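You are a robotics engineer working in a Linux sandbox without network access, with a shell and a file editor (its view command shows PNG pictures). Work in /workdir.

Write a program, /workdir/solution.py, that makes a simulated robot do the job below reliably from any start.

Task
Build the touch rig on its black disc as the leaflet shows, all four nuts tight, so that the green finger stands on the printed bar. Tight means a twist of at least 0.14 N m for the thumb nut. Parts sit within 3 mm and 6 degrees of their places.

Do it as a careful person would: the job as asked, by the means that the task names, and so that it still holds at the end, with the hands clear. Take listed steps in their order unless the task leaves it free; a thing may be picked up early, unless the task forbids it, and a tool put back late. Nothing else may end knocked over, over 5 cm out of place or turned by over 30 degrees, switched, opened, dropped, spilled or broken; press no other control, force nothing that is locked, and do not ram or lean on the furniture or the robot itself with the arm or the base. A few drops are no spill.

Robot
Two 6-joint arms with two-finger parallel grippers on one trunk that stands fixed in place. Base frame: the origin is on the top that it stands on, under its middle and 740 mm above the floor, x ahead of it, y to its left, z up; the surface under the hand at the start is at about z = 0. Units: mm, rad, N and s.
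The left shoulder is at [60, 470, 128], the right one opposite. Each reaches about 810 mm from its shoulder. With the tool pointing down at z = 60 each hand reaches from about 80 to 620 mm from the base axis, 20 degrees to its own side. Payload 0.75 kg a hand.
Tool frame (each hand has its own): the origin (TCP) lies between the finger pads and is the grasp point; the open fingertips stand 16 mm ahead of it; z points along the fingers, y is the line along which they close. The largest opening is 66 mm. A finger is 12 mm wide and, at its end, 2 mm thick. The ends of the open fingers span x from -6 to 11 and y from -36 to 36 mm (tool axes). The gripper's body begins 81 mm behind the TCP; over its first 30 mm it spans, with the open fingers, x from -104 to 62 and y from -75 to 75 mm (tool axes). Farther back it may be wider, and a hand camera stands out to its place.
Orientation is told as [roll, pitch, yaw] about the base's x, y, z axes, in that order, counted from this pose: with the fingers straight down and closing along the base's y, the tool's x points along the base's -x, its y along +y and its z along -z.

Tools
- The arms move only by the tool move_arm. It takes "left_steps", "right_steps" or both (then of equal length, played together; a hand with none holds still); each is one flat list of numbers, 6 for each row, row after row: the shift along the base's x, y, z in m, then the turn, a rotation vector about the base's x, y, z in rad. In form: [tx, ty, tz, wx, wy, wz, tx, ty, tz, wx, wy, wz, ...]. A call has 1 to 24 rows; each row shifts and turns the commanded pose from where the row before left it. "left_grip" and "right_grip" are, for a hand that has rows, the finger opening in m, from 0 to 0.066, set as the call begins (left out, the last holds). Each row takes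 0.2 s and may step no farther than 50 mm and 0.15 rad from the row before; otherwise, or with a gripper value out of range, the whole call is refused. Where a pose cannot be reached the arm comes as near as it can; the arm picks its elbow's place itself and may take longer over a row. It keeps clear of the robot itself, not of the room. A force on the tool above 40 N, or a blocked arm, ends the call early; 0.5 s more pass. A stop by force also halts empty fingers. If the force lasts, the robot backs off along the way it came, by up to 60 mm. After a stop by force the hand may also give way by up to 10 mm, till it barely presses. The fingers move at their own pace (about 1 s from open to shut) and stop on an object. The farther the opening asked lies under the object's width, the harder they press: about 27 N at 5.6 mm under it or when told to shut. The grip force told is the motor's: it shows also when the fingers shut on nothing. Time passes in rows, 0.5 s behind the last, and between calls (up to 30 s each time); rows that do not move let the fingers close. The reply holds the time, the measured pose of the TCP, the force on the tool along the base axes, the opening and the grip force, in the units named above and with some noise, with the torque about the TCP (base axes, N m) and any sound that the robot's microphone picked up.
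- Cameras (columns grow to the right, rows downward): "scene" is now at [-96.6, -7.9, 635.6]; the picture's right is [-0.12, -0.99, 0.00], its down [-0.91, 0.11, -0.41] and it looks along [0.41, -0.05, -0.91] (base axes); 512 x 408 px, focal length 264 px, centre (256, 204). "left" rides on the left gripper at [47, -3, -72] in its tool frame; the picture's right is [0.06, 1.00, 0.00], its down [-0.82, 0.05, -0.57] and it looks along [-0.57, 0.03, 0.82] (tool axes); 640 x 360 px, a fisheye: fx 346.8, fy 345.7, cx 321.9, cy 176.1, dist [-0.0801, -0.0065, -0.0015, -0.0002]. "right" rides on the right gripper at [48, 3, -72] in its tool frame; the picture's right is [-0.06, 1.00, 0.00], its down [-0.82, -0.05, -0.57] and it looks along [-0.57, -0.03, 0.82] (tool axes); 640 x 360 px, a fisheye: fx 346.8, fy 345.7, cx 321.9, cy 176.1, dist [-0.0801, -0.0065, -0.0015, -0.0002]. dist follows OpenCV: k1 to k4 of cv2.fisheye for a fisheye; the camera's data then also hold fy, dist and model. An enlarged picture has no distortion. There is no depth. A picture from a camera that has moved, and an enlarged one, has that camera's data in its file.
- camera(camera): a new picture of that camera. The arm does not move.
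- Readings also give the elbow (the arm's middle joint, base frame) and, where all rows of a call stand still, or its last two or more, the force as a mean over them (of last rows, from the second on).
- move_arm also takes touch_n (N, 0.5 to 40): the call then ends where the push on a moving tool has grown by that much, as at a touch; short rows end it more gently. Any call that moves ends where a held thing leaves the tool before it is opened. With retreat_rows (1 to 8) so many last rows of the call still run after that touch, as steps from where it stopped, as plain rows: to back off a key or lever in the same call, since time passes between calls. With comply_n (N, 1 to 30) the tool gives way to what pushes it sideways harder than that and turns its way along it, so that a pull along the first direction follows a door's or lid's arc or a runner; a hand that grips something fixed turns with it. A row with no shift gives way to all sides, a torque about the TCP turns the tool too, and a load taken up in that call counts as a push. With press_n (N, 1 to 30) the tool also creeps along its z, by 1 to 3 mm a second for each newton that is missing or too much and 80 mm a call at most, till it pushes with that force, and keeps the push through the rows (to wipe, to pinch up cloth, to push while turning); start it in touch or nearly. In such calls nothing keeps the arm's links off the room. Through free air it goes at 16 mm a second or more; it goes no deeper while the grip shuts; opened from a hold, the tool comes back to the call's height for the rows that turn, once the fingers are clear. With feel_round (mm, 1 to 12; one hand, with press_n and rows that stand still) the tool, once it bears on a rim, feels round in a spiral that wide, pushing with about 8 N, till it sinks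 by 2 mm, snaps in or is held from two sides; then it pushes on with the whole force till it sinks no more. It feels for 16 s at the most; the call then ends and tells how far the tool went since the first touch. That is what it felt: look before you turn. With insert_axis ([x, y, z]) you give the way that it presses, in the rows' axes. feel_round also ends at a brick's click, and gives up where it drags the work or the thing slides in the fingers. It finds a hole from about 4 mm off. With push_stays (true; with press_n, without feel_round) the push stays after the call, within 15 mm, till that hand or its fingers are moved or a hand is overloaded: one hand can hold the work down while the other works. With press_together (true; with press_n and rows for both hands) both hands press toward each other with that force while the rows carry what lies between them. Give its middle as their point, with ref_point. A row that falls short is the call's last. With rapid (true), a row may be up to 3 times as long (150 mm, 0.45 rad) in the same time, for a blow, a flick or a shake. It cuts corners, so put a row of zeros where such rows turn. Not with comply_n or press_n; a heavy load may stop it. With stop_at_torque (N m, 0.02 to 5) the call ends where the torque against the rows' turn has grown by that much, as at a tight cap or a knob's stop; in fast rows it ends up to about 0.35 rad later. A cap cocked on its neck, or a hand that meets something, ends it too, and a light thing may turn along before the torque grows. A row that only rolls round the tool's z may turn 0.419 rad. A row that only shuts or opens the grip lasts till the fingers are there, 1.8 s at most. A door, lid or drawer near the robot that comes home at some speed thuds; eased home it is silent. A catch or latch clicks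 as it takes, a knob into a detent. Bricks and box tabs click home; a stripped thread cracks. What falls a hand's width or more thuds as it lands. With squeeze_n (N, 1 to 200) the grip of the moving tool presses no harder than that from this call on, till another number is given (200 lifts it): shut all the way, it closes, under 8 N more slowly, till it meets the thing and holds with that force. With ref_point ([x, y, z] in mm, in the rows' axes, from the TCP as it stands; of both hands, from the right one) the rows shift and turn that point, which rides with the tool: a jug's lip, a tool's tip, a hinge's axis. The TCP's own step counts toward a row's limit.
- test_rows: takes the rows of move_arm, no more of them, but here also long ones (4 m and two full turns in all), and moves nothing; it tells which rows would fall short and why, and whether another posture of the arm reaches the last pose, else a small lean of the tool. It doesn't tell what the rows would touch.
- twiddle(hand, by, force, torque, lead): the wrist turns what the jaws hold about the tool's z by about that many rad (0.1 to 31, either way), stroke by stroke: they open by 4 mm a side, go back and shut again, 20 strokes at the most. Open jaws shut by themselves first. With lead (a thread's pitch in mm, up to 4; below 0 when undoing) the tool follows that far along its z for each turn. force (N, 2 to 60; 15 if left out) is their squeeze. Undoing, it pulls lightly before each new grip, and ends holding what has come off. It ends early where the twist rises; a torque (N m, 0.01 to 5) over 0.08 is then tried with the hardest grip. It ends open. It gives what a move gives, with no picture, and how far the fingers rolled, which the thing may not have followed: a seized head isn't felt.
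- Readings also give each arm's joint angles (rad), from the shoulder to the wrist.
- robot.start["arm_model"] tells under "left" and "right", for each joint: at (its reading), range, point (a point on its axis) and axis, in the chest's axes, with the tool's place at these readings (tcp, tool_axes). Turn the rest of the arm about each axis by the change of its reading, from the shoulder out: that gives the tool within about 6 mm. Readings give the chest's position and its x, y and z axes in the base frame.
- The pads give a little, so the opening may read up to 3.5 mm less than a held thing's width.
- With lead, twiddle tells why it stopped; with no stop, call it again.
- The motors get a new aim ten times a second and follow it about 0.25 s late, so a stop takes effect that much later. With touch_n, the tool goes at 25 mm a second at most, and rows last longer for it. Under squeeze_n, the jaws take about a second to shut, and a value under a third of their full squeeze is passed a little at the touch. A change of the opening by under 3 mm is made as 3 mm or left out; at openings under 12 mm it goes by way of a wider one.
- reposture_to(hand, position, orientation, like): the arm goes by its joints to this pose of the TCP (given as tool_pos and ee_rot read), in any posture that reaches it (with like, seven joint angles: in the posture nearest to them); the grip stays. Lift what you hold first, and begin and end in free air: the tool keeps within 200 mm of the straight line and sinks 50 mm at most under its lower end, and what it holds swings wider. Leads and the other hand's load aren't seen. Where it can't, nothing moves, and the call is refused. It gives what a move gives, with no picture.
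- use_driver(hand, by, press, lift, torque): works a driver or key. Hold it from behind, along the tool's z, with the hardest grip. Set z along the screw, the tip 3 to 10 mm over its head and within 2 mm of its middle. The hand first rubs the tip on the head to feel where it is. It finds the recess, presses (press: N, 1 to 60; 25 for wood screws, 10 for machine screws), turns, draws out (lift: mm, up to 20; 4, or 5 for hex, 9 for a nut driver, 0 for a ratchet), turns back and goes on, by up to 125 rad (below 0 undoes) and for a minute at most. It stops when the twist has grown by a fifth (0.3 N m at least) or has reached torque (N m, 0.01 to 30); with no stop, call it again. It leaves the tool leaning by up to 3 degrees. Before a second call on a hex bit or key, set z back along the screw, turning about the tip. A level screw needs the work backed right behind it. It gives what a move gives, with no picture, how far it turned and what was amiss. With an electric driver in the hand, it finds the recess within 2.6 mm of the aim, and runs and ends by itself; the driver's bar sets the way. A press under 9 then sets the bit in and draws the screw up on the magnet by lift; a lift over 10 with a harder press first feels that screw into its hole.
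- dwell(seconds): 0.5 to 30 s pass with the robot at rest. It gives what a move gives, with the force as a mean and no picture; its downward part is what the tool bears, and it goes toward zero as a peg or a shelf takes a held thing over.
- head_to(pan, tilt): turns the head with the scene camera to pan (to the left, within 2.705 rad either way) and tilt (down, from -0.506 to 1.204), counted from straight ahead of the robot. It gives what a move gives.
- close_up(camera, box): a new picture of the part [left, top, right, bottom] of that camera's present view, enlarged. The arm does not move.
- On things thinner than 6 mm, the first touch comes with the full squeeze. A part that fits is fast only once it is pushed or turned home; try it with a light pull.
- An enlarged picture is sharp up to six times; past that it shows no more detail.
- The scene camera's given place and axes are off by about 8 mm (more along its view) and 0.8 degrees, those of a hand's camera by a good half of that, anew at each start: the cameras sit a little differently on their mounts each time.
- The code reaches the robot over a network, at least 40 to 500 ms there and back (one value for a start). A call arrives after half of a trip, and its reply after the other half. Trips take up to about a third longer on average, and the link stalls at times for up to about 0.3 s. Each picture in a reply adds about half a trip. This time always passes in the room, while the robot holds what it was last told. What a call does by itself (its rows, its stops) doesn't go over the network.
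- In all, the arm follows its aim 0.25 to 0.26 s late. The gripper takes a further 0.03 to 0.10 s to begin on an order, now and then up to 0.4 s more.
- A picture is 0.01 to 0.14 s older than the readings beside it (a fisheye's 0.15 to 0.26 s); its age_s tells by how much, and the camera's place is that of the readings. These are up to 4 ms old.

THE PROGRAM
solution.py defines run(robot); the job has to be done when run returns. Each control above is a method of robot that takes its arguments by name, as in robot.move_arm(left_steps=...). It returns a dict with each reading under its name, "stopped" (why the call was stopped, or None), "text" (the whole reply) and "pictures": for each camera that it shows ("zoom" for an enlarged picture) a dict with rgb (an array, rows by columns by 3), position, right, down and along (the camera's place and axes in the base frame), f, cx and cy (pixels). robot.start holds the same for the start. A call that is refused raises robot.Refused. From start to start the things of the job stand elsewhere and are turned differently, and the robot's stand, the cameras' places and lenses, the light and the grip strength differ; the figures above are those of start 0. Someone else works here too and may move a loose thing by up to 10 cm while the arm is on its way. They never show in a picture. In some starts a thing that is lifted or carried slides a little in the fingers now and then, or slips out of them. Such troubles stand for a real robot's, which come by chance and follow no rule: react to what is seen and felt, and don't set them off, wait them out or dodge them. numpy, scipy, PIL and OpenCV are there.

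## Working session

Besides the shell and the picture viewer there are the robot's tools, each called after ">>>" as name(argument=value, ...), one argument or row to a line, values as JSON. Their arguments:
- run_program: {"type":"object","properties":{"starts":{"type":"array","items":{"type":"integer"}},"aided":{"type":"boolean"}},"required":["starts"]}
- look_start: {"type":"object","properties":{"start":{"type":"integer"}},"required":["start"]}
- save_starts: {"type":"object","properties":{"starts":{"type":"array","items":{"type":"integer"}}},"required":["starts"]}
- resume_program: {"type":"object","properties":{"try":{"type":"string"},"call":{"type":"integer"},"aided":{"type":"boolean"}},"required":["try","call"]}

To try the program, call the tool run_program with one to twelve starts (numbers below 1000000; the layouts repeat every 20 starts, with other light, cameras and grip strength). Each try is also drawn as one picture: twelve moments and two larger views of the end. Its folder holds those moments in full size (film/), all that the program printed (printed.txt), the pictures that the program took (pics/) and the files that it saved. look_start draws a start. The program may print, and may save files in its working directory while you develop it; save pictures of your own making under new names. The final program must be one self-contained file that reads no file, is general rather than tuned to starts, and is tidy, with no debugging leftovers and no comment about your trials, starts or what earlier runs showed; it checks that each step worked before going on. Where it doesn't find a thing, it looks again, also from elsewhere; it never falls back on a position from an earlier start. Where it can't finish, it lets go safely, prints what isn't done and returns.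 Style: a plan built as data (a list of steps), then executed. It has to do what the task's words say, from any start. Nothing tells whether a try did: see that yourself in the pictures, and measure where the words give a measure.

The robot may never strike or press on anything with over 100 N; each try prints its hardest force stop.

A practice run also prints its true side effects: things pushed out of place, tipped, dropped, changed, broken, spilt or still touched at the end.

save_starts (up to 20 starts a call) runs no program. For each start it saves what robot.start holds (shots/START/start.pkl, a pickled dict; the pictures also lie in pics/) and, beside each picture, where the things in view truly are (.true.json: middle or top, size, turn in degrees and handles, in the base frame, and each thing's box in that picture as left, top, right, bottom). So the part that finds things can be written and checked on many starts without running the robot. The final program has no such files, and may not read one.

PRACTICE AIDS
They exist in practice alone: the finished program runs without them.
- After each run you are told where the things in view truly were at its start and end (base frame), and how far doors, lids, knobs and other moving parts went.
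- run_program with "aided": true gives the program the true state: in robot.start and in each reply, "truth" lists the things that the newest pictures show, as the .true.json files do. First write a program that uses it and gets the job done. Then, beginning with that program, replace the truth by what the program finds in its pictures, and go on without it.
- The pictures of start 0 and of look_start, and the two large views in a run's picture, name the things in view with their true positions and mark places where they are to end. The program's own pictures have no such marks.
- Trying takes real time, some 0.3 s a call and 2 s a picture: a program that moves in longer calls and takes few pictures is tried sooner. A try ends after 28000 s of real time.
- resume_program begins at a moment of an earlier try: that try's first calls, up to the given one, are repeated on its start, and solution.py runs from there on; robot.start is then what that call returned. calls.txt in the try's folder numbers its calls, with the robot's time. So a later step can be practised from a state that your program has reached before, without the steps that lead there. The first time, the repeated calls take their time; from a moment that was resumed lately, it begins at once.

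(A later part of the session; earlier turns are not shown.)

```bash
cd /workdir && cat src/c_vision.py src/d_arm.py
```

```text
# ---------------------------------------------------------------- seeing

CORNERS = np.array([[1, 1, 0], [-1, 1, 0], [-1, -1, 0], [1, -1, 0]], float)
UP = np.array([0.0, 0.0, 1.0])


def line_points(a, b, step):
    length = norm(b - a)
    margin = min(0.3, 2.0 / length)
    share = np.linspace(margin, 1 - margin, max(1, int(length / step)))[:, None]
    return a + share * (b - a), np.tile((b - a) / length, (len(share), 1))


def circle_points(centre, radius, step):
    angle = np.linspace(0, 2 * np.pi, max(10, int(2 * np.pi * radius / step)), endpoint=False)
    cos, sin = np.cos(angle), np.sin(angle)
    return centre + radius * np.c_[cos, sin, 0 * cos], np.c_[-sin, cos, 0 * cos]


def edge_points(piece, eye, step):
    """Points on the edges of one piece of a model, and the edges' directions there."""
    kind, x, y, foot, top, half_x, half_y = piece
    step = step * max(1.0, np.sqrt(max(half_x, half_y) / 10))
    middle = np.array([x, y, 0.0])
    levels = (top, foot) if kind in SOLID else (top,)
    if kind in ('rod', 'ring'):
        edges = [circle_points(middle + z * UP, half_x, step) for z in levels]
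        away = np.hypot(*(eye - middle)[:2])
        sides = []
        if away > half_x:
            bearing = np.arctan2(eye[1] - y, eye[0] - x) + np.arccos(half_x / away) * np.array([1, -1])
            sides = middle + half_x * np.c_[np.cos(bearing), np.sin(bearing), [0, 0]]
    else:
        sides = middle + CORNERS * [half_x, half_y, 0]
        edges = [line_points(sides[i - 1] + z * UP, sides[i] + z * UP, step)
                 for z in levels for i in range(4)]
    if kind in SOLID:
        edges += [line_points(side + foot * UP, side + top * UP, step) for side in sides]
    return np.vstack([e[0] for e in edges]), np.vstack([e[1] for e in edges])


def surface_points(bodies, step=3):
    """Points on all edges of the solid pieces of bodies, each a (model, pose)."""
    return np.vstack([moved(pose, edge_points(piece, 1e3 * CORNERS[0], step)[0])
                      for model, pose in bodies for piece in model if piece[0] in SOLID])


def hidden_by(model, points, eye, margin):
    """Which points the model's solids, grown by the margin, hide from the eye."""
    hidden = np.zeros(len(points), bool)
    ray = eye - points + 1e-9
    for kind, x, y, foot, top, half_x, half_y in model:
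        if kind not in SOLID:
            continue
        start = points - [x, y, (foot + top) / 2]
        half = np.array([half_x, half_y, (top - foot) / 2]) + margin
        a, b = (-half - start) / ray, (half - start) / ray
        enter, leave = np.minimum(a, b).max(1), np.maximum(a, b).min(1)
        if kind == 'rod':
            speed = (ray[:, :2] ** 2).sum(1)
            nearest = -(start[:, :2] * ray[:, :2]).sum(1) / speed
            chord = nearest ** 2 - ((start[:, :2] ** 2).sum(1) - half[0] ** 2) / speed
            chord = np.sqrt(np.maximum(chord, 0))
            enter, leave = np.maximum(enter, nearest - chord), np.minimum(leave, nearest + chord)
        hidden |= np.maximum(enter, 0) < np.minimum(leave, 1)
    return hidden


class View:
    """One undistorted picture, with the pose of its camera."""

    def __init__(self, picture):
        self.rgb = picture['rgb']
        self.f, self.centre = picture['f'], np.array([picture['cx'], picture['cy']])
        self.pose = frame(np.array([picture[k] for k in ('right', 'down', 'along')]).T,
                          picture['position'])
        self.size = np.array(self.rgb.shape[1::-1])
        self.blocked = np.zeros(self.rgb.shape[:2], np.uint8)
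        self.mount, self.opening = np.eye(4), 0.0
        smooth = cv2.GaussianBlur(self.rgb.astype(np.float32), (0, 0), 0.9)
        level = np.sqrt(cv2.GaussianBlur(smooth.mean(2), (0, 0), 6) + 10)[..., None]
        self.grey = smooth.mean(2)
        self.slope = [cv2.Sobel(smooth, -1, *order) / (8 * level) for order in ((1, 0), (0, 1))]
        self.grain = max(0.025, float(np.median(np.linalg.norm(self.slope[0][::3, ::3], axis=2))))
        self.maps = {}

    def project(self, points):
        local = moved(inv(self.pose), points)
        return local[..., :2] / np.maximum(local[..., 2:], 1) * self.f + self.centre

    def on_level(self, pixels, z):
        ray = np.c_[(np.atleast_2d(pixels) - self.centre) / self.f, np.ones(np.size(pixels) // 2)]
        ray = ray @ self.pose[:3, :3].T
        return self.pose[:3, 3] + ray * ((z - self.pose[2, 3]) / ray[:, 2:])

    def shows(self, points, border=3):
        pixel = self.project(points)
        inside = ((pixel >= border) & (pixel < self.size - border)).all(-1)
        column, row = np.clip(pixel, 0, self.size - 1).astype(int).T
        between_fingers = np.abs(moved(self.mount @ inv(self.pose), points)[:, 1]) < self.opening / 2 + 1
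        return inside & (between_fingers | (self.blocked[row, column] == 0))

    def sample(self, image, pixel):
        pixel = pixel.astype(np.float32)
        return cv2.remap(image, pixel[..., 0], pixel[..., 1], cv2.INTER_LINEAR)

    def normals(self, points, directions):
        along = self.project(points + 0.1 * directions) - self.project(points)
        return along[:, ::-1] * [-1, 1] / (np.linalg.norm(along, axis=1, keepdims=True) + 1e-9)

    def outline(self, bodies, others=(), pixels=7, border=3):
        """The visible edge points of bodies, each a (model, pose), with others in the way."""
        eye = self.pose[:3, 3]
        points, directions = [np.zeros((0, 3))], [np.zeros((0, 3))]
        for model, pose in bodies:
            local_eye = moved(inv(pose), eye)
            for piece in model:
                distance = norm(local_eye - [piece[1], piece[2], piece[4]])
                p, d = edge_points(piece, local_eye, pixels * distance / self.f)
                points.append(moved(pose, p))
                directions.append(d @ pose[:3, :3].T)
        points, directions = np.vstack(points), np.vstack(directions)
        sight = (points - eye) / np.linalg.norm(points - eye, axis=1, keepdims=True)
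        keep = self.shows(points, border) & (np.abs((sight * directions).sum(1)) < 0.985)
        points, directions = points[keep], directions[keep]
        for group, margin in ((bodies, -0.05), (others, 1.0)):
            for model, pose in group:
                back = inv(pose)
                keep = ~hidden_by(model, moved(back, points), moved(back, eye), margin)
                points, directions = points[keep], directions[keep]
        return points, directions

    def edge_maps(self, reach):
        """For eight directions, how surely an edge of that direction lies near each pixel."""
        reach = max(1, int(round(reach)))
        if reach not in self.maps:
            gx, gy = self.slope
            xx, xy, yy = ((a * b).sum(2) for a, b in ((gx, gx), (gx, gy), (gy, gy)))
            power = np.hypot(xx - yy, 2 * xy) + 1e-9
            sure = power / (power + (10 * self.grain) ** 2)
            spot = cv2.getStructuringElement(cv2.MORPH_ELLIPSE, (2 * (reach // 2) + 1,) * 2)
            maps = []
            for angle in np.arange(8) * np.pi / 4:
                agree = np.maximum(((xx - yy) * np.cos(angle) + 2 * xy * np.sin(angle)) / power, 0)
                found = (sure * agree ** 2).astype(np.float32)
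                maps.append(cv2.GaussianBlur(cv2.dilate(found, spot), (0, 0), 0.4 * reach + 0.3))
            self.maps[reach] = np.pad(np.array(maps), ((0, 0), (1, 1), (1, 1)))
        return self.maps[reach]

    def search(self, outline, pivot, shifts, yaws=(0.0,), slack=1.5, count=1):
        """The motions, of those tried, that lay the outline best on the picture's edges."""
        points, directions = outline
        if len(points) < 8:
            return [np.eye(4)]
        maps = self.edge_maps(slack * self.f / norm(points.mean(0) - self.pose[:3, 3]))
        local_shifts = (shifts @ self.pose[:3, :3]).astype(np.float32)
        scores = np.zeros((len(yaws), len(shifts)), np.float32)
        for row, yaw in zip(scores, yaws):
            spin = about(pivot, np.r_[0, 0, 0, 0, 0, yaw])
            spun = moved(spin, points)
            normal = self.normals(spun, directions @ spin[:3, :3].T)
            layers = np.round(np.arctan2(normal[:, 1], normal[:, 0]) * 8 / np.pi).astype(int) % 8
            for point, layer in zip(moved(inv(self.pose), spun).astype(np.float32), layers):
                local = point + local_shifts
                pixel = local[:, :2] * (self.f / np.maximum(local[:, 2:], 1)) + (self.centre + 1.5)
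                column, line = np.clip(pixel, 0, self.size + 1).astype(int).T
                row += maps[layer, line, column]
        motions = []
        for _ in range(count):
            i, j = np.unravel_index(scores.argmax(), scores.shape)
            motions.append(about(pivot, np.r_[shifts[j], 0, 0, yaws[i]]))
            scores[:, np.linalg.norm((shifts - shifts[j])[:, :2], axis=1) < 4 * slack] = -1
        return motions

    def scores(self, outline, pivot, changes, slack):
        """How well an outline lies on the picture's edges after each of these shifts and turns."""
        points, directions = outline
        axes = Rotation.from_rotvec(changes[:, 3:]).as_matrix().transpose(0, 2, 1)
        points = (points - pivot) @ axes + (pivot + changes[:, :3])[:, None]
        pixel = self.project(points)
        along = self.project(points + 0.1 * directions @ axes) - pixel
        layers = np.round(np.arctan2(along[..., 0], -along[..., 1]) * 8 / np.pi).astype(int) % 8
        pixel = np.clip(pixel + 1.5, 0, self.size + 1).astype(int)
        maps = self.edge_maps(slack * self.f / norm(pivot - self.pose[:3, 3]))
        return maps[layers, pixel[..., 1], pixel[..., 0]].mean(1)

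    def without(self, bodies):
        """The same view, blind to the fingers and to the edges of these bodies."""
        known = self.blocked.copy()
        column, row = self.project(self.outline(bodies, pixels=1)[0]).astype(int).T
        known[row, column] = 1
        view = copy.copy(self)
        view.slope = [slope * (cv2.dilate(known, np.ones((7, 7), np.uint8)) == 0)[..., None] for slope in self.slope]
        view.maps = {}
        return view

    def edges_near(self, pixel, normal, reach):
        """Offsets along each normal of the five strongest edges, and how sure each is."""
        offsets = np.arange(-reach - 1, reach + 2)
        along = normal[:, ::-1] * [1, -1]
        across = 0
        for side in (-2, 0, 2):
            grid = (pixel + side * along)[:, None] + offsets[None, :, None] * normal[:, None]
            across = across + sum(self.sample(self.slope[k], grid) * normal[:, k, None, None]
                                  for k in (0, 1)) / 3
        power = np.linalg.norm(across, axis=2) / self.grain
        before, here, after = power[:, :-2], power[:, 1:-1], power[:, 2:]
        peaks = np.where((here > before) & (here >= after) & (here > 2.5), here, 0)
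        place = offsets[1:-1] + 0.5 * (before - after) / np.minimum(before - 2 * here + after, -1e-6)
        best = np.argsort(-peaks, axis=1)[:, :5]
        peaks = np.take_along_axis(peaks, best, 1)
        return np.where(peaks > 0, np.take_along_axis(place, best, 1), 1e3), peaks / (peaks + 8)

    def rates(self, points, pivot):
        """How the pixels of points change with a shift and a turn about the pivot."""
        here = self.project(points)
        moves = [np.broadcast_to(axis, points.shape) for axis in np.eye(3)]
        moves += [np.cross(axis, points - pivot) for axis in np.eye(3)]
        return np.stack([(self.project(points + 1e-4 * m) - here) / 1e-4 for m in moves], -1)

    def support(self, outline, within=1.5):
        """The share of an outline that lies on edges of the picture."""
        points, directions = outline
        if len(points) < 6:
            return 0.0
        place, sure = self.edges_near(self.project(points), self.normals(points, directions), 4)
        return float(np.minimum(1, 2.5 * (sure * (np.abs(place) < within)).max(1)).mean())

    def fit(self, outline, pivot, spread, reach=8, start=np.zeros(6), marks=None):
        """The motion that lays an outline on the nearest edges, and its covariance.

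        The outline has already been moved by start from where it was expected with the
        given spread. Marks are points with their known pixels.
        """
        points, directions = outline
        prior = np.diag(1 / np.asarray(spread, float) ** 2)
        if len(points) < 6:
            return np.eye(4), np.linalg.inv(prior)
        pixel, normal = self.project(points), self.normals(points, directions)
        place, sure = self.edges_near(pixel, normal, reach)
        change = np.zeros(6)
        for scale in np.r_[np.geomspace(reach / 2, 0.6, 8), 0.6, 0.6]:
            motion = about(pivot, change)
            now = moved(motion, points)
            miss = place - ((self.project(now) - pixel) * normal).sum(1)[:, None]
            liking = sure ** 2 / (1 + (miss / (1.5 * scale)) ** 2) ** 2
            pick = np.arange(len(now)), liking.argmax(1)
            rate = np.einsum('nk,nkj->nj', normal, self.rates(now, pivot + change[:3]))
            miss, weight = miss[pick], liking[pick] / (2 * scale) ** 2
            if marks is not None and len(marks[0]):
                now = moved(motion, marks[0])
                off = marks[1] - self.project(now)
                trust = 4 / scale ** 2 / (1 + (off ** 2).sum(1) / (1.5 * scale) ** 2) ** 2
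                rate = np.vstack([rate, self.rates(now, pivot + change[:3]).reshape(-1, 6)])
                miss, weight = np.r_[miss, off.ravel()], np.r_[weight, trust.repeat(2)]
            stiffness = (rate.T * weight) @ rate + prior
            change += np.linalg.solve(stiffness, rate.T @ (weight * miss) - prior @ (start + change))
        return about(pivot, change), np.linalg.inv(stiffness)

    def ring_marks(self, disc, others, reach):
        """The disc's printed rings that are seen within reach of where they are expected."""
        rings = moved(disc, RINGS)
        keep = self.shows(rings, 8)
        for model, pose in others:
            back = inv(pose)
            keep &= ~hidden_by(model, moved(back, rings + 3 * UP), moved(back, self.pose[:3, 3]), 2.5)
        cell, half = 0.25, 11
        radius = np.hypot(*np.mgrid[-half:half + 1, -half:half + 1]) * cell
        pattern = (1.5 * np.exp(-((radius - 1.8) / 0.35) ** 2) - (radius < 1.45)).astype(np.float32)
        span = int(reach / cell) + half + 1
        grid = np.mgrid[-span:span + 1, -span:span + 1].transpose(1, 2, 0) * cell @ disc[:3, :2].T
        points, pixels = [], []
        for ring in rings[keep]:
            match = cv2.matchTemplate(self.sample(self.grey, self.project(ring + grid)), pattern,
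                                      cv2.TM_CCOEFF_NORMED)
            i, j = np.unravel_index(match.argmax(), match.shape)
            if match[i, j] > 0.6 and 0 < min(i, j) and max(i, j) < len(match) - 1:
                fine = [0.5 * (a - c) / (a - 2 * b + c)
                        for a, b, c in (match[i - 1:i + 2, j], match[i, j - 1:j + 2])]
                points.append(ring)
                pixels.append(self.project(ring + disc[:3, :2] @ (np.add((i, j), fine) + half - span) * cell))
        return np.reshape(points, (-1, 3)), np.reshape(pixels, (-1, 2))


def lattice(step, *reaches):
    """All shifts within the reaches along x, y and z."""
    steps = np.broadcast_to(step, 3)
    return np.array(list(itertools.product(
        *(np.arange(-int(r / s), int(r / s) + 1) * s for r, s in zip(reaches, steps)))), float)


# ---------------------------------------------------------------- the arms

DOWN = np.diag([-1.0, 1.0, -1.0, 1.0])
JOINTS = [0, 1, 3, 4, 5, 6]
PLAY = np.array([2, 16, 7, 2, 2.5, 1.5]) * 1e-3
TIPS = 16.0
FINGER_EDGE = np.array([(-20, 4.8, -31), (-2, 0, 16), (8, 0, 16), (8, 1.6, 16), (10, 6, 6), (15, 18, -21)])
FINGER_HULL = np.vstack([FINGER_EDGE, [(22, 40, -55), (-30, 7, -55), (0, 60, -55)]])


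@lru_cache
def hand_points(width, opening):
    """Points on the fingers, on their way from an opening to a width, and on the front of the gripper's body."""
    fingers = [(x, side * y, TIPS - back) for back in (0, 3, 7, 12, 20, 30, 45, 70) for side in (1, -1)
               for x, ridge in zip(np.linspace(-2 - 0.39 * back, 8 + 0.2 * back, 4), (0.45, 0.8, 1, 0.8))
               for y in np.linspace(width / 2 + 0.1 * back, opening / 2 + 2 + ridge * max(0.45 * back, 1.25 * back - 30), 4)]
    return np.vstack([fingers, lattice((13.8, 15, 1), 83, 75, 0) + [-21, 0, -77]])


class Trouble(Exception):
    """Something did not go as planned."""


class Arm:
    """One arm. Its tool pose is the read one, corrected by what its camera has seen."""

    def __init__(self, robot, side):
        self.robot, self.side = robot, side
        model = robot.start['arm_model'][side]
        chest = frame(np.array(robot.start['chest axes']).T, robot.start['chest position'])
        self.zero = np.array(model['at'])[JOINTS]
        self.points = moved(chest, model['point'])[JOINTS]
        self.axes = np.array([chest[:3, :3] @ a / norm(a) for a in np.array(model['axis'])[JOINTS]])
        self.zero_tool = chest @ frame(np.array(model['tool_axes']).T, model['tcp'])
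        self.handed = np.sign(self.axes[5] @ self.zero_tool[:3, 2])
        self.low, self.high = (np.array(model['range'])[JOINTS] + [0.12, -0.12]).T
        self.low[[2, 4]] = 0.65, 0.3
        self.offsets = np.zeros(6)
        self.held, self.held_yaw, self.setbacks = None, 0.0, 0
        self.read(robot.start)
        self.aim = self.joints
        self.spindle = self.tool[:3, 2]
        self.mount = inv(self.tool) @ View(robot.start['pictures'][side]).pose
        self.seen_from = self.tool

    def forward(self, joints):
        """The tool's pose at these joint angles, and how it changes with each."""
        motion, axes, points = np.eye(4), [], []
        for axis, point, angle in zip(self.axes, self.points, joints - self.zero):
            axes.append(motion[:3, :3] @ axis)
            points.append(moved(motion, point))
            motion = motion @ about(point, np.r_[0, 0, 0, axis * angle])
        pose = motion @ self.zero_tool
        return pose, np.hstack([np.cross(axes, pose[:3, 3] - points), axes]).T

    def backward(self, pose, joints):
        """The read joint angles, near the given ones, that bring the tool to a pose."""
        for _ in range(20):
            here, rates = self.forward(joints + self.offsets)
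            change = np.linalg.lstsq(rates, gap(pose, here), rcond=None)[0]
            joints = joints + change / max(1, np.abs(change).max() / 0.3)
            if np.abs(change).max() < 1e-4:
                break
        return joints

    def posture(self, pose):
        """The joint angles for a pose; None where a joint would be near its end, or elbow or wrist straight."""
        joints = wrapped(self.backward(pose, np.r_[self.joints[:3], 0, 1.2, 0]))
        reached = norm(gap(pose, self.forward(joints + self.offsets)[0])) < 0.01
        return joints if reached and (self.low < joints).all() and (joints < self.high).all() else None

    def strain(self, pose):
        """How awkward a pose is for the arm."""
        joints = self.posture(pose)
        return np.inf if joints is None else np.abs(joints[2:] - [1.8, 0, 1.2, 0]) @ [0.1, 0.05, 0.1, 0.05]

    @property
    def tool(self):
        return self.forward(self.joints + self.offsets)[0]

    @property
    def wound(self):
        """How far the last joint is turned clockwise, as seen from above."""
        return self.handed * self.joints[5]

    def read(self, reply):
        """Takes over a reply; the tool's reading sharpens the rounded joint angles."""
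        joints = np.array(reply[f'{self.side}_joint angles'])[JOINTS]
        told = frame(Rotation.from_euler('xyz', reply[f'{self.side}_ee_rot']).as_matrix(),
                     reply[f'{self.side}_tool_pos']) @ DOWN
        pose, rates = self.forward(joints)
        weight = np.repeat([0.006, 0.5], 3)
        self.joints = joints + np.linalg.lstsq(np.vstack([rates * weight[:, None], np.eye(6)]),
                                               np.r_[gap(told, pose) * weight, np.zeros(6)], rcond=None)[0]
        self.opening = reply[f'{self.side}_gripper_width']
        self.force = np.array(reply[f'{self.side}_force'])
        self.twist = reply[f'{self.side}_ft_torque'][2]
        return reply

    def rows_through(self, poses, pace):
        """Rows along straight lines through the poses, with the joints' play taken up."""
        here, joints, play = self.tool, self.joints, self.aim - self.joints
        command, rows = self.forward(self.aim)[0], []
        for pose in poses:
            way = gap(pose, here)
            length = norm(way[:3])
            count = int(max(length / pace, np.sqrt(0.8 * length), norm(way[3:]) / 0.07)) + 1
            if length > 2.5:
                play = np.clip(play, -PLAY, PLAY)
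            for share in np.sin(np.arange(1, count + 1) / count * np.pi / 2) ** 2:
                after = self.backward(about(here[:3, 3], share * way) @ here, joints)
                sense, taken = np.sign(after - joints), np.minimum(np.abs(after - joints) / 0.003, 1)
                play = play + sense * np.maximum(PLAY - sense * play, 0) * taken
                joints, before, command = after, command, self.forward(after + play)[0]
                rows.append(gap(command, before) / np.repeat([1000, 1], 3))
            here = pose
        return rows, joints, play

    def play_rows(self, rows, opening=None, **options):
        options[f'{self.side}_steps'] = np.ravel(rows).astype(float).tolist()
        if opening is not None:
            options[f'{self.side}_grip'] = min(opening, 66) / 1000
        reply = self.read(self.robot.move_arm(**options))
        for row in np.reshape(rows, (-1, 6)):
            self.spindle = turn(row[3:]) @ self.spindle
        if reply['stopped']:
            self.aim, self.spindle = self.joints, self.forward(self.joints)[0][:3, 2]
        return reply

    def move(self, *poses, pace=22, opening=None, pressing=False):
        before = self.joints
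        rows, joints, play = self.rows_through(poses, pace)
        for first in range(0, len(rows), 24):
            reply = self.play_rows(rows[first:first + 24], opening)
            if reply['stopped'] or any('out of reach' in key for key in reply):
                self.aim = self.joints
                raise Trouble(reply['stopped'] or f'the {self.side} arm does not reach so far')
        lead = joints + play - self.joints
        if not pressing:
            lead = np.where(np.abs(self.joints - before) > 0.003, play, np.clip(lead, -PLAY - 0.008, PLAY + 0.008))
        self.aim = self.joints + lead
        if self.held and self.opening < 3:
            raise Trouble(f'the {self.held.kind} has slipped out')

    def lift(self, height, goal=None):
        """Raises the hand, and again where friction has kept it low."""
        goal = raised(self.tool if goal is None else goal, height)
        for _ in range(4):
            self.move(goal, pace=7)
            if goal[2, 3] - self.tool[2, 3] < 5:
                break

    def reaches(self, *poses):
        """Whether the arm gets through these poses, clear of the robot itself."""
        joints, here, rows = self.joints, self.forward(self.aim)[0], []
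        for pose in poses:
            joints = self.backward(pose, joints)
            here, before = self.forward(joints)[0], here
            rows.append(gap(here, before) / np.repeat([1000, 1], 3))
        reply = self.robot.test_rows(**{f'{self.side}_steps': np.ravel(rows).tolist()})
        return not any('fall short' in key for key in reply)

    def nudge(self, goal, point, gain=1.0, pressing=False):
        """A short move of a point of the tool, if possible without turning shoulder or elbow back."""
        tool, rates = self.forward(self.joints + self.offsets)
        rates[:3] += np.cross(rates[3:].T, tool[:3, :3] @ point).T
        way = gap(goal @ at(*point), tool @ at(*point)) * [gain, gain, 1, gain, gain, gain]
        lead = (self.aim - self.joints) / PLAY
        low, high = np.full(6, -1.0), np.full(6, 1.0)
        for joint in (1, 2):
            low[joint], high[joint] = -1e-6 - (lead[joint] < -0.5), 1e-6 + (lead[joint] > 0.5)
        weight = np.array([1, 1, 0.3, 25, 25, 25])
        change = lsq_linear(rates * weight[:, None], way * weight, (low, high), method='bvls').x
        left = way - rates @ change
        if norm(left[3:]) > 0.8 * DEG or abs(left[2]) > 1.5:
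            change = np.linalg.lstsq(rates, way, rcond=None)[0]
        self.move(self.forward(self.joints + self.offsets + change)[0], pace=6, pressing=pressing)

    def miss(self, goal, point):
        return moved(self.tool, point) - moved(goal, point)

    def sink(self, goal, point, across, above=1.2, askew=1.2 * DEG):
        """Brings a point of the tool down to where the goal puts it, unless blocked, and tells how far aside it is."""
        for _ in range(6):
            miss, turned = self.miss(goal, point), gap(goal, self.tool)[3:]
            true = norm(miss[:2]) < across and norm(turned[:2]) < 1.2 * DEG and abs(turned[2]) < askew
            if miss[2] < (above if true else -1):
                break
            rest = min(miss[2], 0) if miss[2] < 5 else 0.2 * miss[2]
            self.nudge(raised(goal, rest), point, 0.7 if norm(miss[:2]) < 1.5 else 0.9)
            across *= 1.08
            if self.force[2] > 14 and miss[2] - self.miss(goal, point)[2] < 0.3 * (miss[2] - rest):
                self.relax()
                break
        return norm(self.miss(goal, point)[:2])

    def press(self, depth):
        """Commands the tool straight down, on top of the lead that it has."""
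        step = np.r_[0, 0, -depth, 0, 0, 0]
        self.aim = self.aim + np.linalg.lstsq(self.forward(self.aim)[1], step, rcond=None)[0]
        self.play_rows(step / 1000)

    def relax(self):
        """Takes the joints' lead back, so that the arm does not creep on."""
        way = gap(self.forward(self.joints)[0], self.forward(self.aim)[0])
        self.aim = self.joints
        self.play_rows(way / np.repeat([1000, 1], 3))

    def roll(self, angle, step=0.4, still=0, **options):
        """Turns the last joint alone, clockwise as seen from above."""
        count = int(abs(angle) / step) + 1
        self.aim = self.aim + self.handed * angle * np.eye(6)[5]
        return self.play_rows([np.r_[0, 0, 0, self.spindle * angle / count]] * count + [np.zeros(6)] * still, **options)

    def true_spindle(self, angle):
        """Rolls in free air and learns from the wrist's wobble how the commanded tool axis lies."""
        before = self.joints
        self.roll(angle)
        follows = np.linalg.pinv(self.forward(self.joints)[1])[:, 3:5]
        tilt = np.linalg.solve(follows[3:5], (self.joints - before)[3:5])
        swing = turn(self.spindle * angle)[:2, :2]
        error = swing @ np.linalg.solve(swing - np.eye(2), np.cross([*tilt, 0], self.spindle)[:2])
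        self.spindle = self.spindle + [*error, 0]
        self.spindle /= norm(self.spindle)
        self.aim = self.joints + np.clip(self.aim + follows @ tilt - self.joints, -PLAY, PLAY)
        note('spindle', error=error * 1000, dq=np.round((self.joints - before)[:5] * 1000))

    def grip(self, opening, squeeze=200):
        self.play_rows(np.zeros(6), opening, squeeze_n=squeeze)

    def finger_points(self, shape):
        return [(shape + [0, self.opening / 2, 0]) * [1, side, 1] for side in (1, -1)]

    def picture(self, box):
        """A picture of the hand's camera, with the fingers blocked out."""
        view = View(self.robot.close_up(camera=self.side, box=box)['pictures']['zoom'])
        view.pose = self.mount
        for points in self.finger_points(FINGER_HULL):
            cv2.fillConvexPoly(view.blocked, cv2.convexHull(view.project(points).astype(np.int32)), 1)
        view.blocked = cv2.dilate(view.blocked, np.ones((9, 9), np.uint8))
        view.pose, view.mount, view.opening = self.tool @ self.mount, self.mount, self.opening
        return view

    def find_fingers(self, box):
        """Learns how the camera sits on the hand from where it sees the fingers."""
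        view = View(self.robot.close_up(camera=self.side, box=box)['pictures']['zoom'])
        view.pose = self.mount
        edges = [line_points(a, b, 1.0) for points in self.finger_points(FINGER_EDGE)
                 for a, b in zip(points, points[1:])]
        outline = np.vstack([e[0] for e in edges]), np.vstack([e[1] for e in edges])
        shifts = lattice((1, 1, 1.5), 13, 13, 24) @ self.mount[:3, :3].T
        view.pose = inv(view.search(outline, TIPS * UP, shifts, slack=0.8)[0]) @ view.pose
        for reach in (10, 4):
            view.pose = inv(view.fit(outline, TIPS * UP, [5, 5, 5, 1e-3, 1e-3, 3e-3], reach)[0]) @ view.pose
        found = view.support(outline, 2.5) > 0.5
        if found:
            self.mount = view.pose
        note('fingers', view, outline, support=view.support(outline, 2.5), mount=view.pose[:3, 3])
        return found
```

```bash
cd /workdir && cat src/e_bench.py
```

```text
# ---------------------------------------------------------------- the bench

NEAR_BOX, WIDE_BOX = [150, 0, 490, 200], [110, 0, 530, 260]
REGIONS = {'disc': (200, 0, 140, 200), 'tray A': (180, 250, 150, 150), 'tray B': (90, -240, 150, 150)}
SLOTS = {'left': np.arange(0, 6), 'right': np.arange(6, 12),
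         'disc': np.arange(12, 15), 'tray A': np.arange(15, 18), 'tray B': np.arange(18, 21)}
LEVEL = 1e-4


class Part:
    """One part of the kit. Its pose counts from its owner: a station, the hand that holds it, or None if lost."""

    def __init__(self, kind, owner, pose):
        self.kind, self.owner, self.pose = kind, owner, pose
        self.tray, self.home, self.stray = owner, pose, False
        self.model = SHAPES[kind]
        self.height = max(piece[4] for piece in self.model)
        self.middle = self.height / 2 * UP
        self.size = max(self.height / 2, *(max(piece[5:]) for piece in self.model))

    def lowest(self, pose):
        return surface_points([(self.model, pose)])[:, 2].min()

    def alike(self, pose, other, within):
        """Whether two poses of the part come to the same."""
        offset, period = inv(other) @ pose, KINDS[self.kind].period * DEG
        turned = max(tilt_of(offset), abs(wrapped(yaw_of(offset), period)) if period else 0)
        return norm(moved(offset, self.middle) - self.middle) < within and turned < 0.03 + 0.5 * within / self.size


class Bench:
    """What is known of the things on the table, and of how far the arms' readings are off."""

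    def __init__(self, robot):
        self.robot = robot
        self.arms = {side: Arm(robot, side) for side in ('left', 'right')}
        self.parts = [Part(kind, tray, pose) for kind, (tray, poses) in HOMES.items() for pose in poses]
        self.stations, self.known, self.pinned = {}, set(), {}
        self.chance = np.random.default_rng(0)
        self.doubt = np.diag(np.r_[[2.5 * DEG] * 12, [12, 12, 2 * DEG] * 3] ** 2)

    def part(self, kind, number=0):
        return [part for part in self.parts if part.kind == kind][number]

    def frame_of(self, owner):
        return self.arms[owner].tool if owner in self.arms else self.stations.get(owner, np.eye(4))

    def pose_of(self, part):
        return self.frame_of(part.owner) @ part.pose

    def put(self, part, pose, owner=None):
        part.owner = owner or part.owner
        part.pose = inv(self.frame_of(part.owner)) @ pose

    def lose(self, part):
        part.owner, part.pose, part.stray = None, self.pose_of(part), True

    def nearest_station(self, point):
        return min(self.stations, key=lambda name: norm(self.middle_of(name) - point))

    def middle_of(self, station):
        return moved(self.stations[station], (*BASES[station][0][1:3], 0))

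    def obstacles(self, but=None):
        bodies = [body for station in self.stations for body in self.bodies(station, but=but)]
        return bodies + [(PEGS, self.frame_of('tray A'))]

    def bodies(self, owner, pose=None, but=None):
        pose = self.frame_of(owner) if pose is None else pose
        parts = [(part.model, pose @ part.pose) for part in self.parts if part.owner == owner and part is not but]
        return parts + ([(BASES[owner], pose)] if owner in BASES else [])

    def everything(self, but=None):
        return [body for owner in (*self.stations, *self.arms) for body in self.bodies(owner, but=but)]

    def survey(self, view, station):
        """Seeks a station in a picture of the scene camera."""
        def outline(pose, pixels=2, border=3):
            return view.outline(self.bodies(station, pose), pixels=pixels, border=border)

        x, y, *reaches = REGIONS[station]
        found = []
        for motion in view.search(outline(at(x, y), 4, -99), np.array([x, y, 0]), lattice(5, *reaches, 0),
                                  np.arange(-24, 25, 4) * DEG, slack=6, count=3):
            pose = motion @ at(x, y)
            yaws = np.arange(-6, 7, 1.5) * DEG * (4 if station == 'disc' else 1)
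            pose = view.search(outline(pose), pose[:3, 3], lattice((2, 2, 6), 10, 10, 18), yaws, slack=3)[0] @ pose
            pose = view.fit(outline(pose), pose[:3, 3], [8, 8, 8, 0.01, 0.01, 0.05], 3)[0] @ pose
            found.append((view.support(outline(pose), 1), pose))
        support, pose = max(found, key=lambda entry: entry[0])
        note('survey ' + station, view, outline(pose), support=support, at=pose[:3, 3], yaw=yaw_of(pose) / DEG)
        if support > 0.5:
            self.stations[station] = at(*pose[:2, 3], 0, yaw_of(pose))
            self.unsettle(station)
        return support > 0.5

    def unsettle(self, station):
        self.doubt[SLOTS[station], SLOTS[station]] += np.array([8, 8, 2 * DEG]) ** 2

    def look(self, arm, station, box=NEAR_BOX, but=None, needed=True):
        """Takes a picture and finds where the hand is in relation to a station."""
        view = arm.picture(box)
        expected, pivot = view.pose, arm.tool[:3, 3]
        bodies, held = self.bodies(station, but=but), self.bodies(arm.side)
        if but is not None:
            held = held + [(but.model, self.pose_of(but))]

        def refined(motion):
            for reach in (14, 5):
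                view.pose = inv(motion) @ expected
                marks = view.ring_marks(self.stations[station], bodies + held, reach / 4) if station == 'disc' else None
                start = np.r_[moved(motion, pivot) - pivot, turn_vector(motion)]
                change, doubt = view.fit(view.outline(bodies, held), pivot, spread, reach, start, marks)
                motion = motion @ change
            view.pose = inv(motion) @ expected
            return view.support(view.outline(bodies, held), 2), motion, doubt

        if (station != 'disc' or not needed) and len(view.outline(bodies, held)[0]) < (25 if needed else 60):
            return view
        self.age(arm)
        rates = self.rates(arm, station)
        spread = 2 * np.sqrt(np.diag(rates @ self.doubt @ rates.T))
        searches = [(lattice((1, 1, 2), 5, 5, 4), [0], 1, 1), (lattice((1, 1, 2), 6, 6, 4), np.arange(-4, 5) * DEG, 0.7, 2),
                    (lattice((2, 2, 5), 36, 36, 25), np.arange(-8, 9, 2) * DEG, 2.5, 4)]
        found = []
        for shifts, yaws, slack, count in searches[2 * (spread[0] > 12):]:
            view.pose = expected
            found += [refined(motion) for motion in
                      view.search(view.outline(bodies, held, pixels=14), pivot, shifts, yaws, slack, count)]
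            support, motion, doubt = max(found, key=lambda entry: entry[0] + 0.08 * (entry is found[0]))
            if support > (0.85 if station == 'disc' and count == 1 else 0.65):
                break
            spread = np.maximum(spread, [20, 20, 0, 0, 0, 0.1])
        view.pose = inv(motion) @ expected
        note('look ' + station, view, view.outline(bodies, held), support=support, n=len(found),
             d=pivot - moved(motion, pivot), r=-turn_vector(motion) / DEG, sd=np.sqrt(np.diag(doubt))[:3])
        if support < 0.5 and needed:
            raise Trouble(f'the {station} is not where it was')
        if support < 0.65 and not needed:
            view.pose = expected
            return view
        if (arm.side, station) in self.known and norm((moved(motion, pivot) - pivot)[:2]) > 6:
            self.unsettle(station)
        self.learn(arm, station, inv(motion) @ arm.tool, 4 * doubt)
        view.pose = arm.tool @ arm.mount
        return view

    def age(self, arm):
        """The farther a hand has gone since it last looked, the less its correction is trusted."""
        way = gap(arm.tool, arm.seen_from)
        shift, turned = norm(way[:3]), norm(way[3:])
        drift = np.repeat([0.5 + 0.005 * shift + turned, 0.003 + 3e-5 * shift + 0.008 * turned], 3)
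        rates = arm.forward(arm.joints + arm.offsets)[1] / drift[:, None]
        self.doubt[np.ix_(SLOTS[arm.side], SLOTS[arm.side])] += np.linalg.inv(rates.T @ rates + np.eye(6) / 0.06 ** 2)
        self.doubt[SLOTS['disc'], SLOTS['disc']] += np.array([0.3, 0.3, 0.004]) ** 2

    def rates(self, arm, station):
        """How the tool's pose, as seen from a station, changes with all that is estimated."""
        rates = np.zeros((6, len(self.doubt)))
        tool, rates[:, SLOTS[arm.side]] = arm.forward(arm.joints + arm.offsets)
        swing = np.r_[np.cross(UP, tool[:3, 3] - self.stations[station][:3, 3]), UP]
        rates[:, SLOTS[station]] = -np.c_[np.eye(6)[:, :2], swing]
        return rates

    def learn(self, arm, station, tool, doubt):
        """Shares a seen error out among the joints' offsets and the stations' poses (a Kalman step)."""
        seen = inv(self.stations[station]) @ tool
        applied = np.zeros(len(self.doubt))
        for _ in range(3):
            rates = self.rates(arm, station)
            gain = self.doubt @ rates.T @ np.linalg.inv(rates @ self.doubt @ rates.T + doubt)
            change = gain @ (gap(self.stations[station] @ seen, arm.tool) + rates @ applied) - applied
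            applied += change
            for side, each in self.arms.items():
                each.offsets = each.offsets + change[SLOTS[side]]
            for name, pose in self.stations.items():
                x, y, yaw = change[SLOTS[name]]
                self.stations[name] = at(x, y) @ pose @ at(yaw=yaw)
        self.doubt -= gain @ rates @ self.doubt
        self.doubt = (self.doubt + self.doubt.T) / 2
        arm.seen_from = arm.tool

    def match(self, view, part, shifts, yaws, spread, axes=np.eye(4), pivot=None, slack=0.6):
        """The pose near its expected one at which a part fits a picture best, and how well it does.

        Shifts and spread count along the given axes.
        """
        world, back = view.pose, inv(axes)
        view.pose, pose = back @ world, back @ self.pose_of(part)
        others = [(model, back @ place) for model, place in self.everything(but=part)]
        pivot = pose[:3, 3] if pivot is None else pivot

        def outline(motion):
            return view.outline([(part.model, motion @ pose)], others, pixels=4)

        motion = view.search(outline(np.eye(4)), pivot, shifts, yaws, slack)[0]
        for reach in (6, 3):
            start = np.r_[moved(motion, pivot) - pivot, turn_vector(motion)]
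            motion = view.fit(outline(motion), moved(motion, pivot), spread, reach, start)[0] @ motion
        support = view.support(outline(motion), 2)
        note('match ' + part.kind, view, outline(motion), support=support, d=moved(motion, pivot) - pivot, r=turn_vector(motion) / DEG)
        view.pose = world
        return axes @ motion @ pose, support

    def find_standing(self, view, part, reach=3, rise=0):
        """Finds a part near where it is expected to stand, and up to so much higher."""
        kind = KINDS[part.kind]
        yaws = np.arange(-6, 7) * DEG if kind.period else [0]
        shifts = lattice((0.5, 0.5, 1), reach, reach, rise / 2) + int(rise / 2) * UP
        sideways = 0.4 if kind.wobble or rise else 3
        spread = [sideways, sideways, 0.05 + rise, kind.wobble + LEVEL, kind.wobble + LEVEL, 0.1 if kind.period else LEVEL]
        if part.kind == 'finger arm' and part.owner == 'disc':
            shifts, spread = lattice((0.5, 0.5, 1), 4, 3, 4), [3, 3, 2, 0.02, 0.05, 0.05]
        if part.stray:
            shifts, spread = lattice((0.7, 0.7, 2), 6, 6, 4), [3, 3, 1.5, 0.03, 0.03, 0.05]
        pose, support = self.match(view, part, shifts, yaws, spread)
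        if support < 0.75 and part.kind == 'printed bar':
            pose, support = self.match(view, part, lattice(0.7, 10, 10, 0), yaws, [10, 10, *spread[2:]])
        if support > 0.5:
            self.put(part, pose)
            for key, place in self.pinned.items() if part.kind == 'printed bar' else ():
                self.put(self.part(*key), pose @ place)
        return support > 0.5

    def find_held(self, view, arm, part, fresh=False):
        """Finds the part in the fingers, where it may have slid since the last look."""
        pivot = (TIPS - 3) * UP
        spin = 0.02 if KINDS[part.kind].period else LEVEL
        pose, support = self.match(view, part, lattice(0.5, 2, 1.5, 0), [0], [1, 1, 0.3, 0.005, 0.02, spin], arm.tool, pivot)
        shift = norm(moved(inv(arm.tool) @ pose @ inv(part.pose), pivot) - pivot)
        if support < 0.6 or (not fresh and (shift > 0.5 or support < 0.85)):
            slid = self.match(view, part, lattice(0.5, 4, 1, 7) + 2 * UP, [0], [1, 0.5, 4, 0.01, 0.1, spin], arm.tool, pivot)
            if slid[1] > support + (-0.03 if shift > 0.5 else 0.06):
                pose, support = slid
        if support > 0.5:
            self.put(part, pose)
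        return support > 0.5

    def home_in(self, view, part, pose, reach):
        """Finds a part that lies in any way, from a rough pose. Gives its merit, its support and its pose."""
        others = [body for body in self.everything(but=part) if norm((body[1] - pose)[:2, 3]) < part.size + 150]
        for scale in np.geomspace(reach, 0.7, 5):
            middle = moved(pose, part.middle)
            outline = view.outline([(part.model, pose)], others if scale < 1 else (), pixels=6)
            if len(outline[0]) < 10:
                return 0, 0, pose
            changes = self.chance.normal(size=(900, 7)) * scale * self.chance.uniform(size=(900, 1))
            changes = np.c_[changes[:, :3] + changes[:, 6:] * (middle - view.pose[:3, 3]) / 60,
                            changes[:, 3:6] * [2, 2, 1] / (part.size + 10)]
            pose = about(middle, changes[view.scores(outline, middle, changes, 0.6 * scale).argmax()]) @ pose
        for pixels in (5, 3):
            outline = view.outline([(part.model, pose)], others, pixels=3)
            pose = view.fit(outline, moved(pose, part.middle), [4, 4, 4, 0.1, 0.1, 0.1], pixels)[0] @ pose
        outline = view.outline([(part.model, pose)], others, pixels=3)
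        support = view.support(outline)
        return (support - 0.5) * np.sqrt(len(outline[0])), support, pose

    def sightings(self, view, part, around, radius, guesses, least):
        """The poses in which a stray part may lie around a point, the likeliest first."""
        kind, step = KINDS[part.kind], 0.9 + part.size / 28
        view = view.without(self.everything(but=part))
        tiles = lattice(36 * step, *[radius + 18 * step] * 2, 0) + around
        tiles = tiles[view.shows(tiles, -40 * step) & (np.linalg.norm(tiles - around, axis=1) < radius + 20 * step)]
        rough = []
        for tile in tiles:
            shifts = lattice(step, 18 * step, 18 * step, 0)
            shifts[:, 2] = self.floor(tile + shifts, part) - tile[2]
            shifts = shifts[np.linalg.norm((tile + shifts - around)[:, :2], axis=1) < radius]
            for tilt in np.array(kind.rests) * DEG if len(shifts) else ():
                rest = frame(turn([*tilt, 0])) @ at(*-part.middle)
                rest = raised(rest, -surface_points([(part.model, rest)])[:, 2].min())
                period = kind.period * DEG if kind.period == 180 or abs(rest[2, 2]) > 0.99 else 2 * np.pi
                for yaw in np.arange(0, period + 1e-6, 2.4 * step / part.size):
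                    pose = at(*tile, yaw) @ rest
                    outline = view.outline([(part.model, pose)], pixels=7, border=-300)
                    if len(outline[0]) > 10:
                        shift = view.search(outline, tile, shifts, slack=step)[0][:3, 3]
                        score = view.scores(outline, tile, np.r_[shift, 0, 0, 0][None], step)[0]
                        rough.append(((score - 0.25) * len(outline[0]) ** 0.3, at(*shift) @ pose))
        rough = [pose for _, pose in sorted(rough, key=lambda entry: -entry[0])[:20]]
        rough += [pose for pose in guesses if norm((moved(pose, part.middle) - around)[:2]) < radius + 10]
        found = sorted((self.home_in(view, part, pose, 1.7 * step) for pose in rough), key=lambda entry: -entry[0])
        note('match stray', view, view.outline([(part.model, e[2]) for e in found[:1]], self.everything(but=part), pixels=3), best=[(float(round(e[0], 1)), round(e[1], 2), moved(e[2], part.middle).round().tolist(), round(tilt_of(e[2]) / DEG)) for e in found[:2]])
        taken = [moved(self.pose_of(other), other.middle) for other in self.parts if other is not part]
        for _, support, pose in found:
            middle = moved(pose, part.middle)
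            if support > least and part.lowest(pose) > -10 and np.linalg.norm(taken - middle, axis=1).min() > 8:
                taken.append(middle)
                yield pose

    def floor(self, points, but):
        """The height of the broad surface under each point."""
        level = np.zeros(len(points))
        for model, pose in self.everything(but=but):
            _, x, y, _, top, half_x, half_y = model[0]
            if min(half_x, half_y) > 20:
                offset = np.abs(moved(inv(pose), points)[:, :2] - [x, y]) / [half_x, half_y]
                over = np.linalg.norm(offset, 2 if model[0][0] == 'rod' else np.inf, axis=1) < 1
                level = np.maximum(level, over * moved(pose, top * UP)[2])
        return level
```

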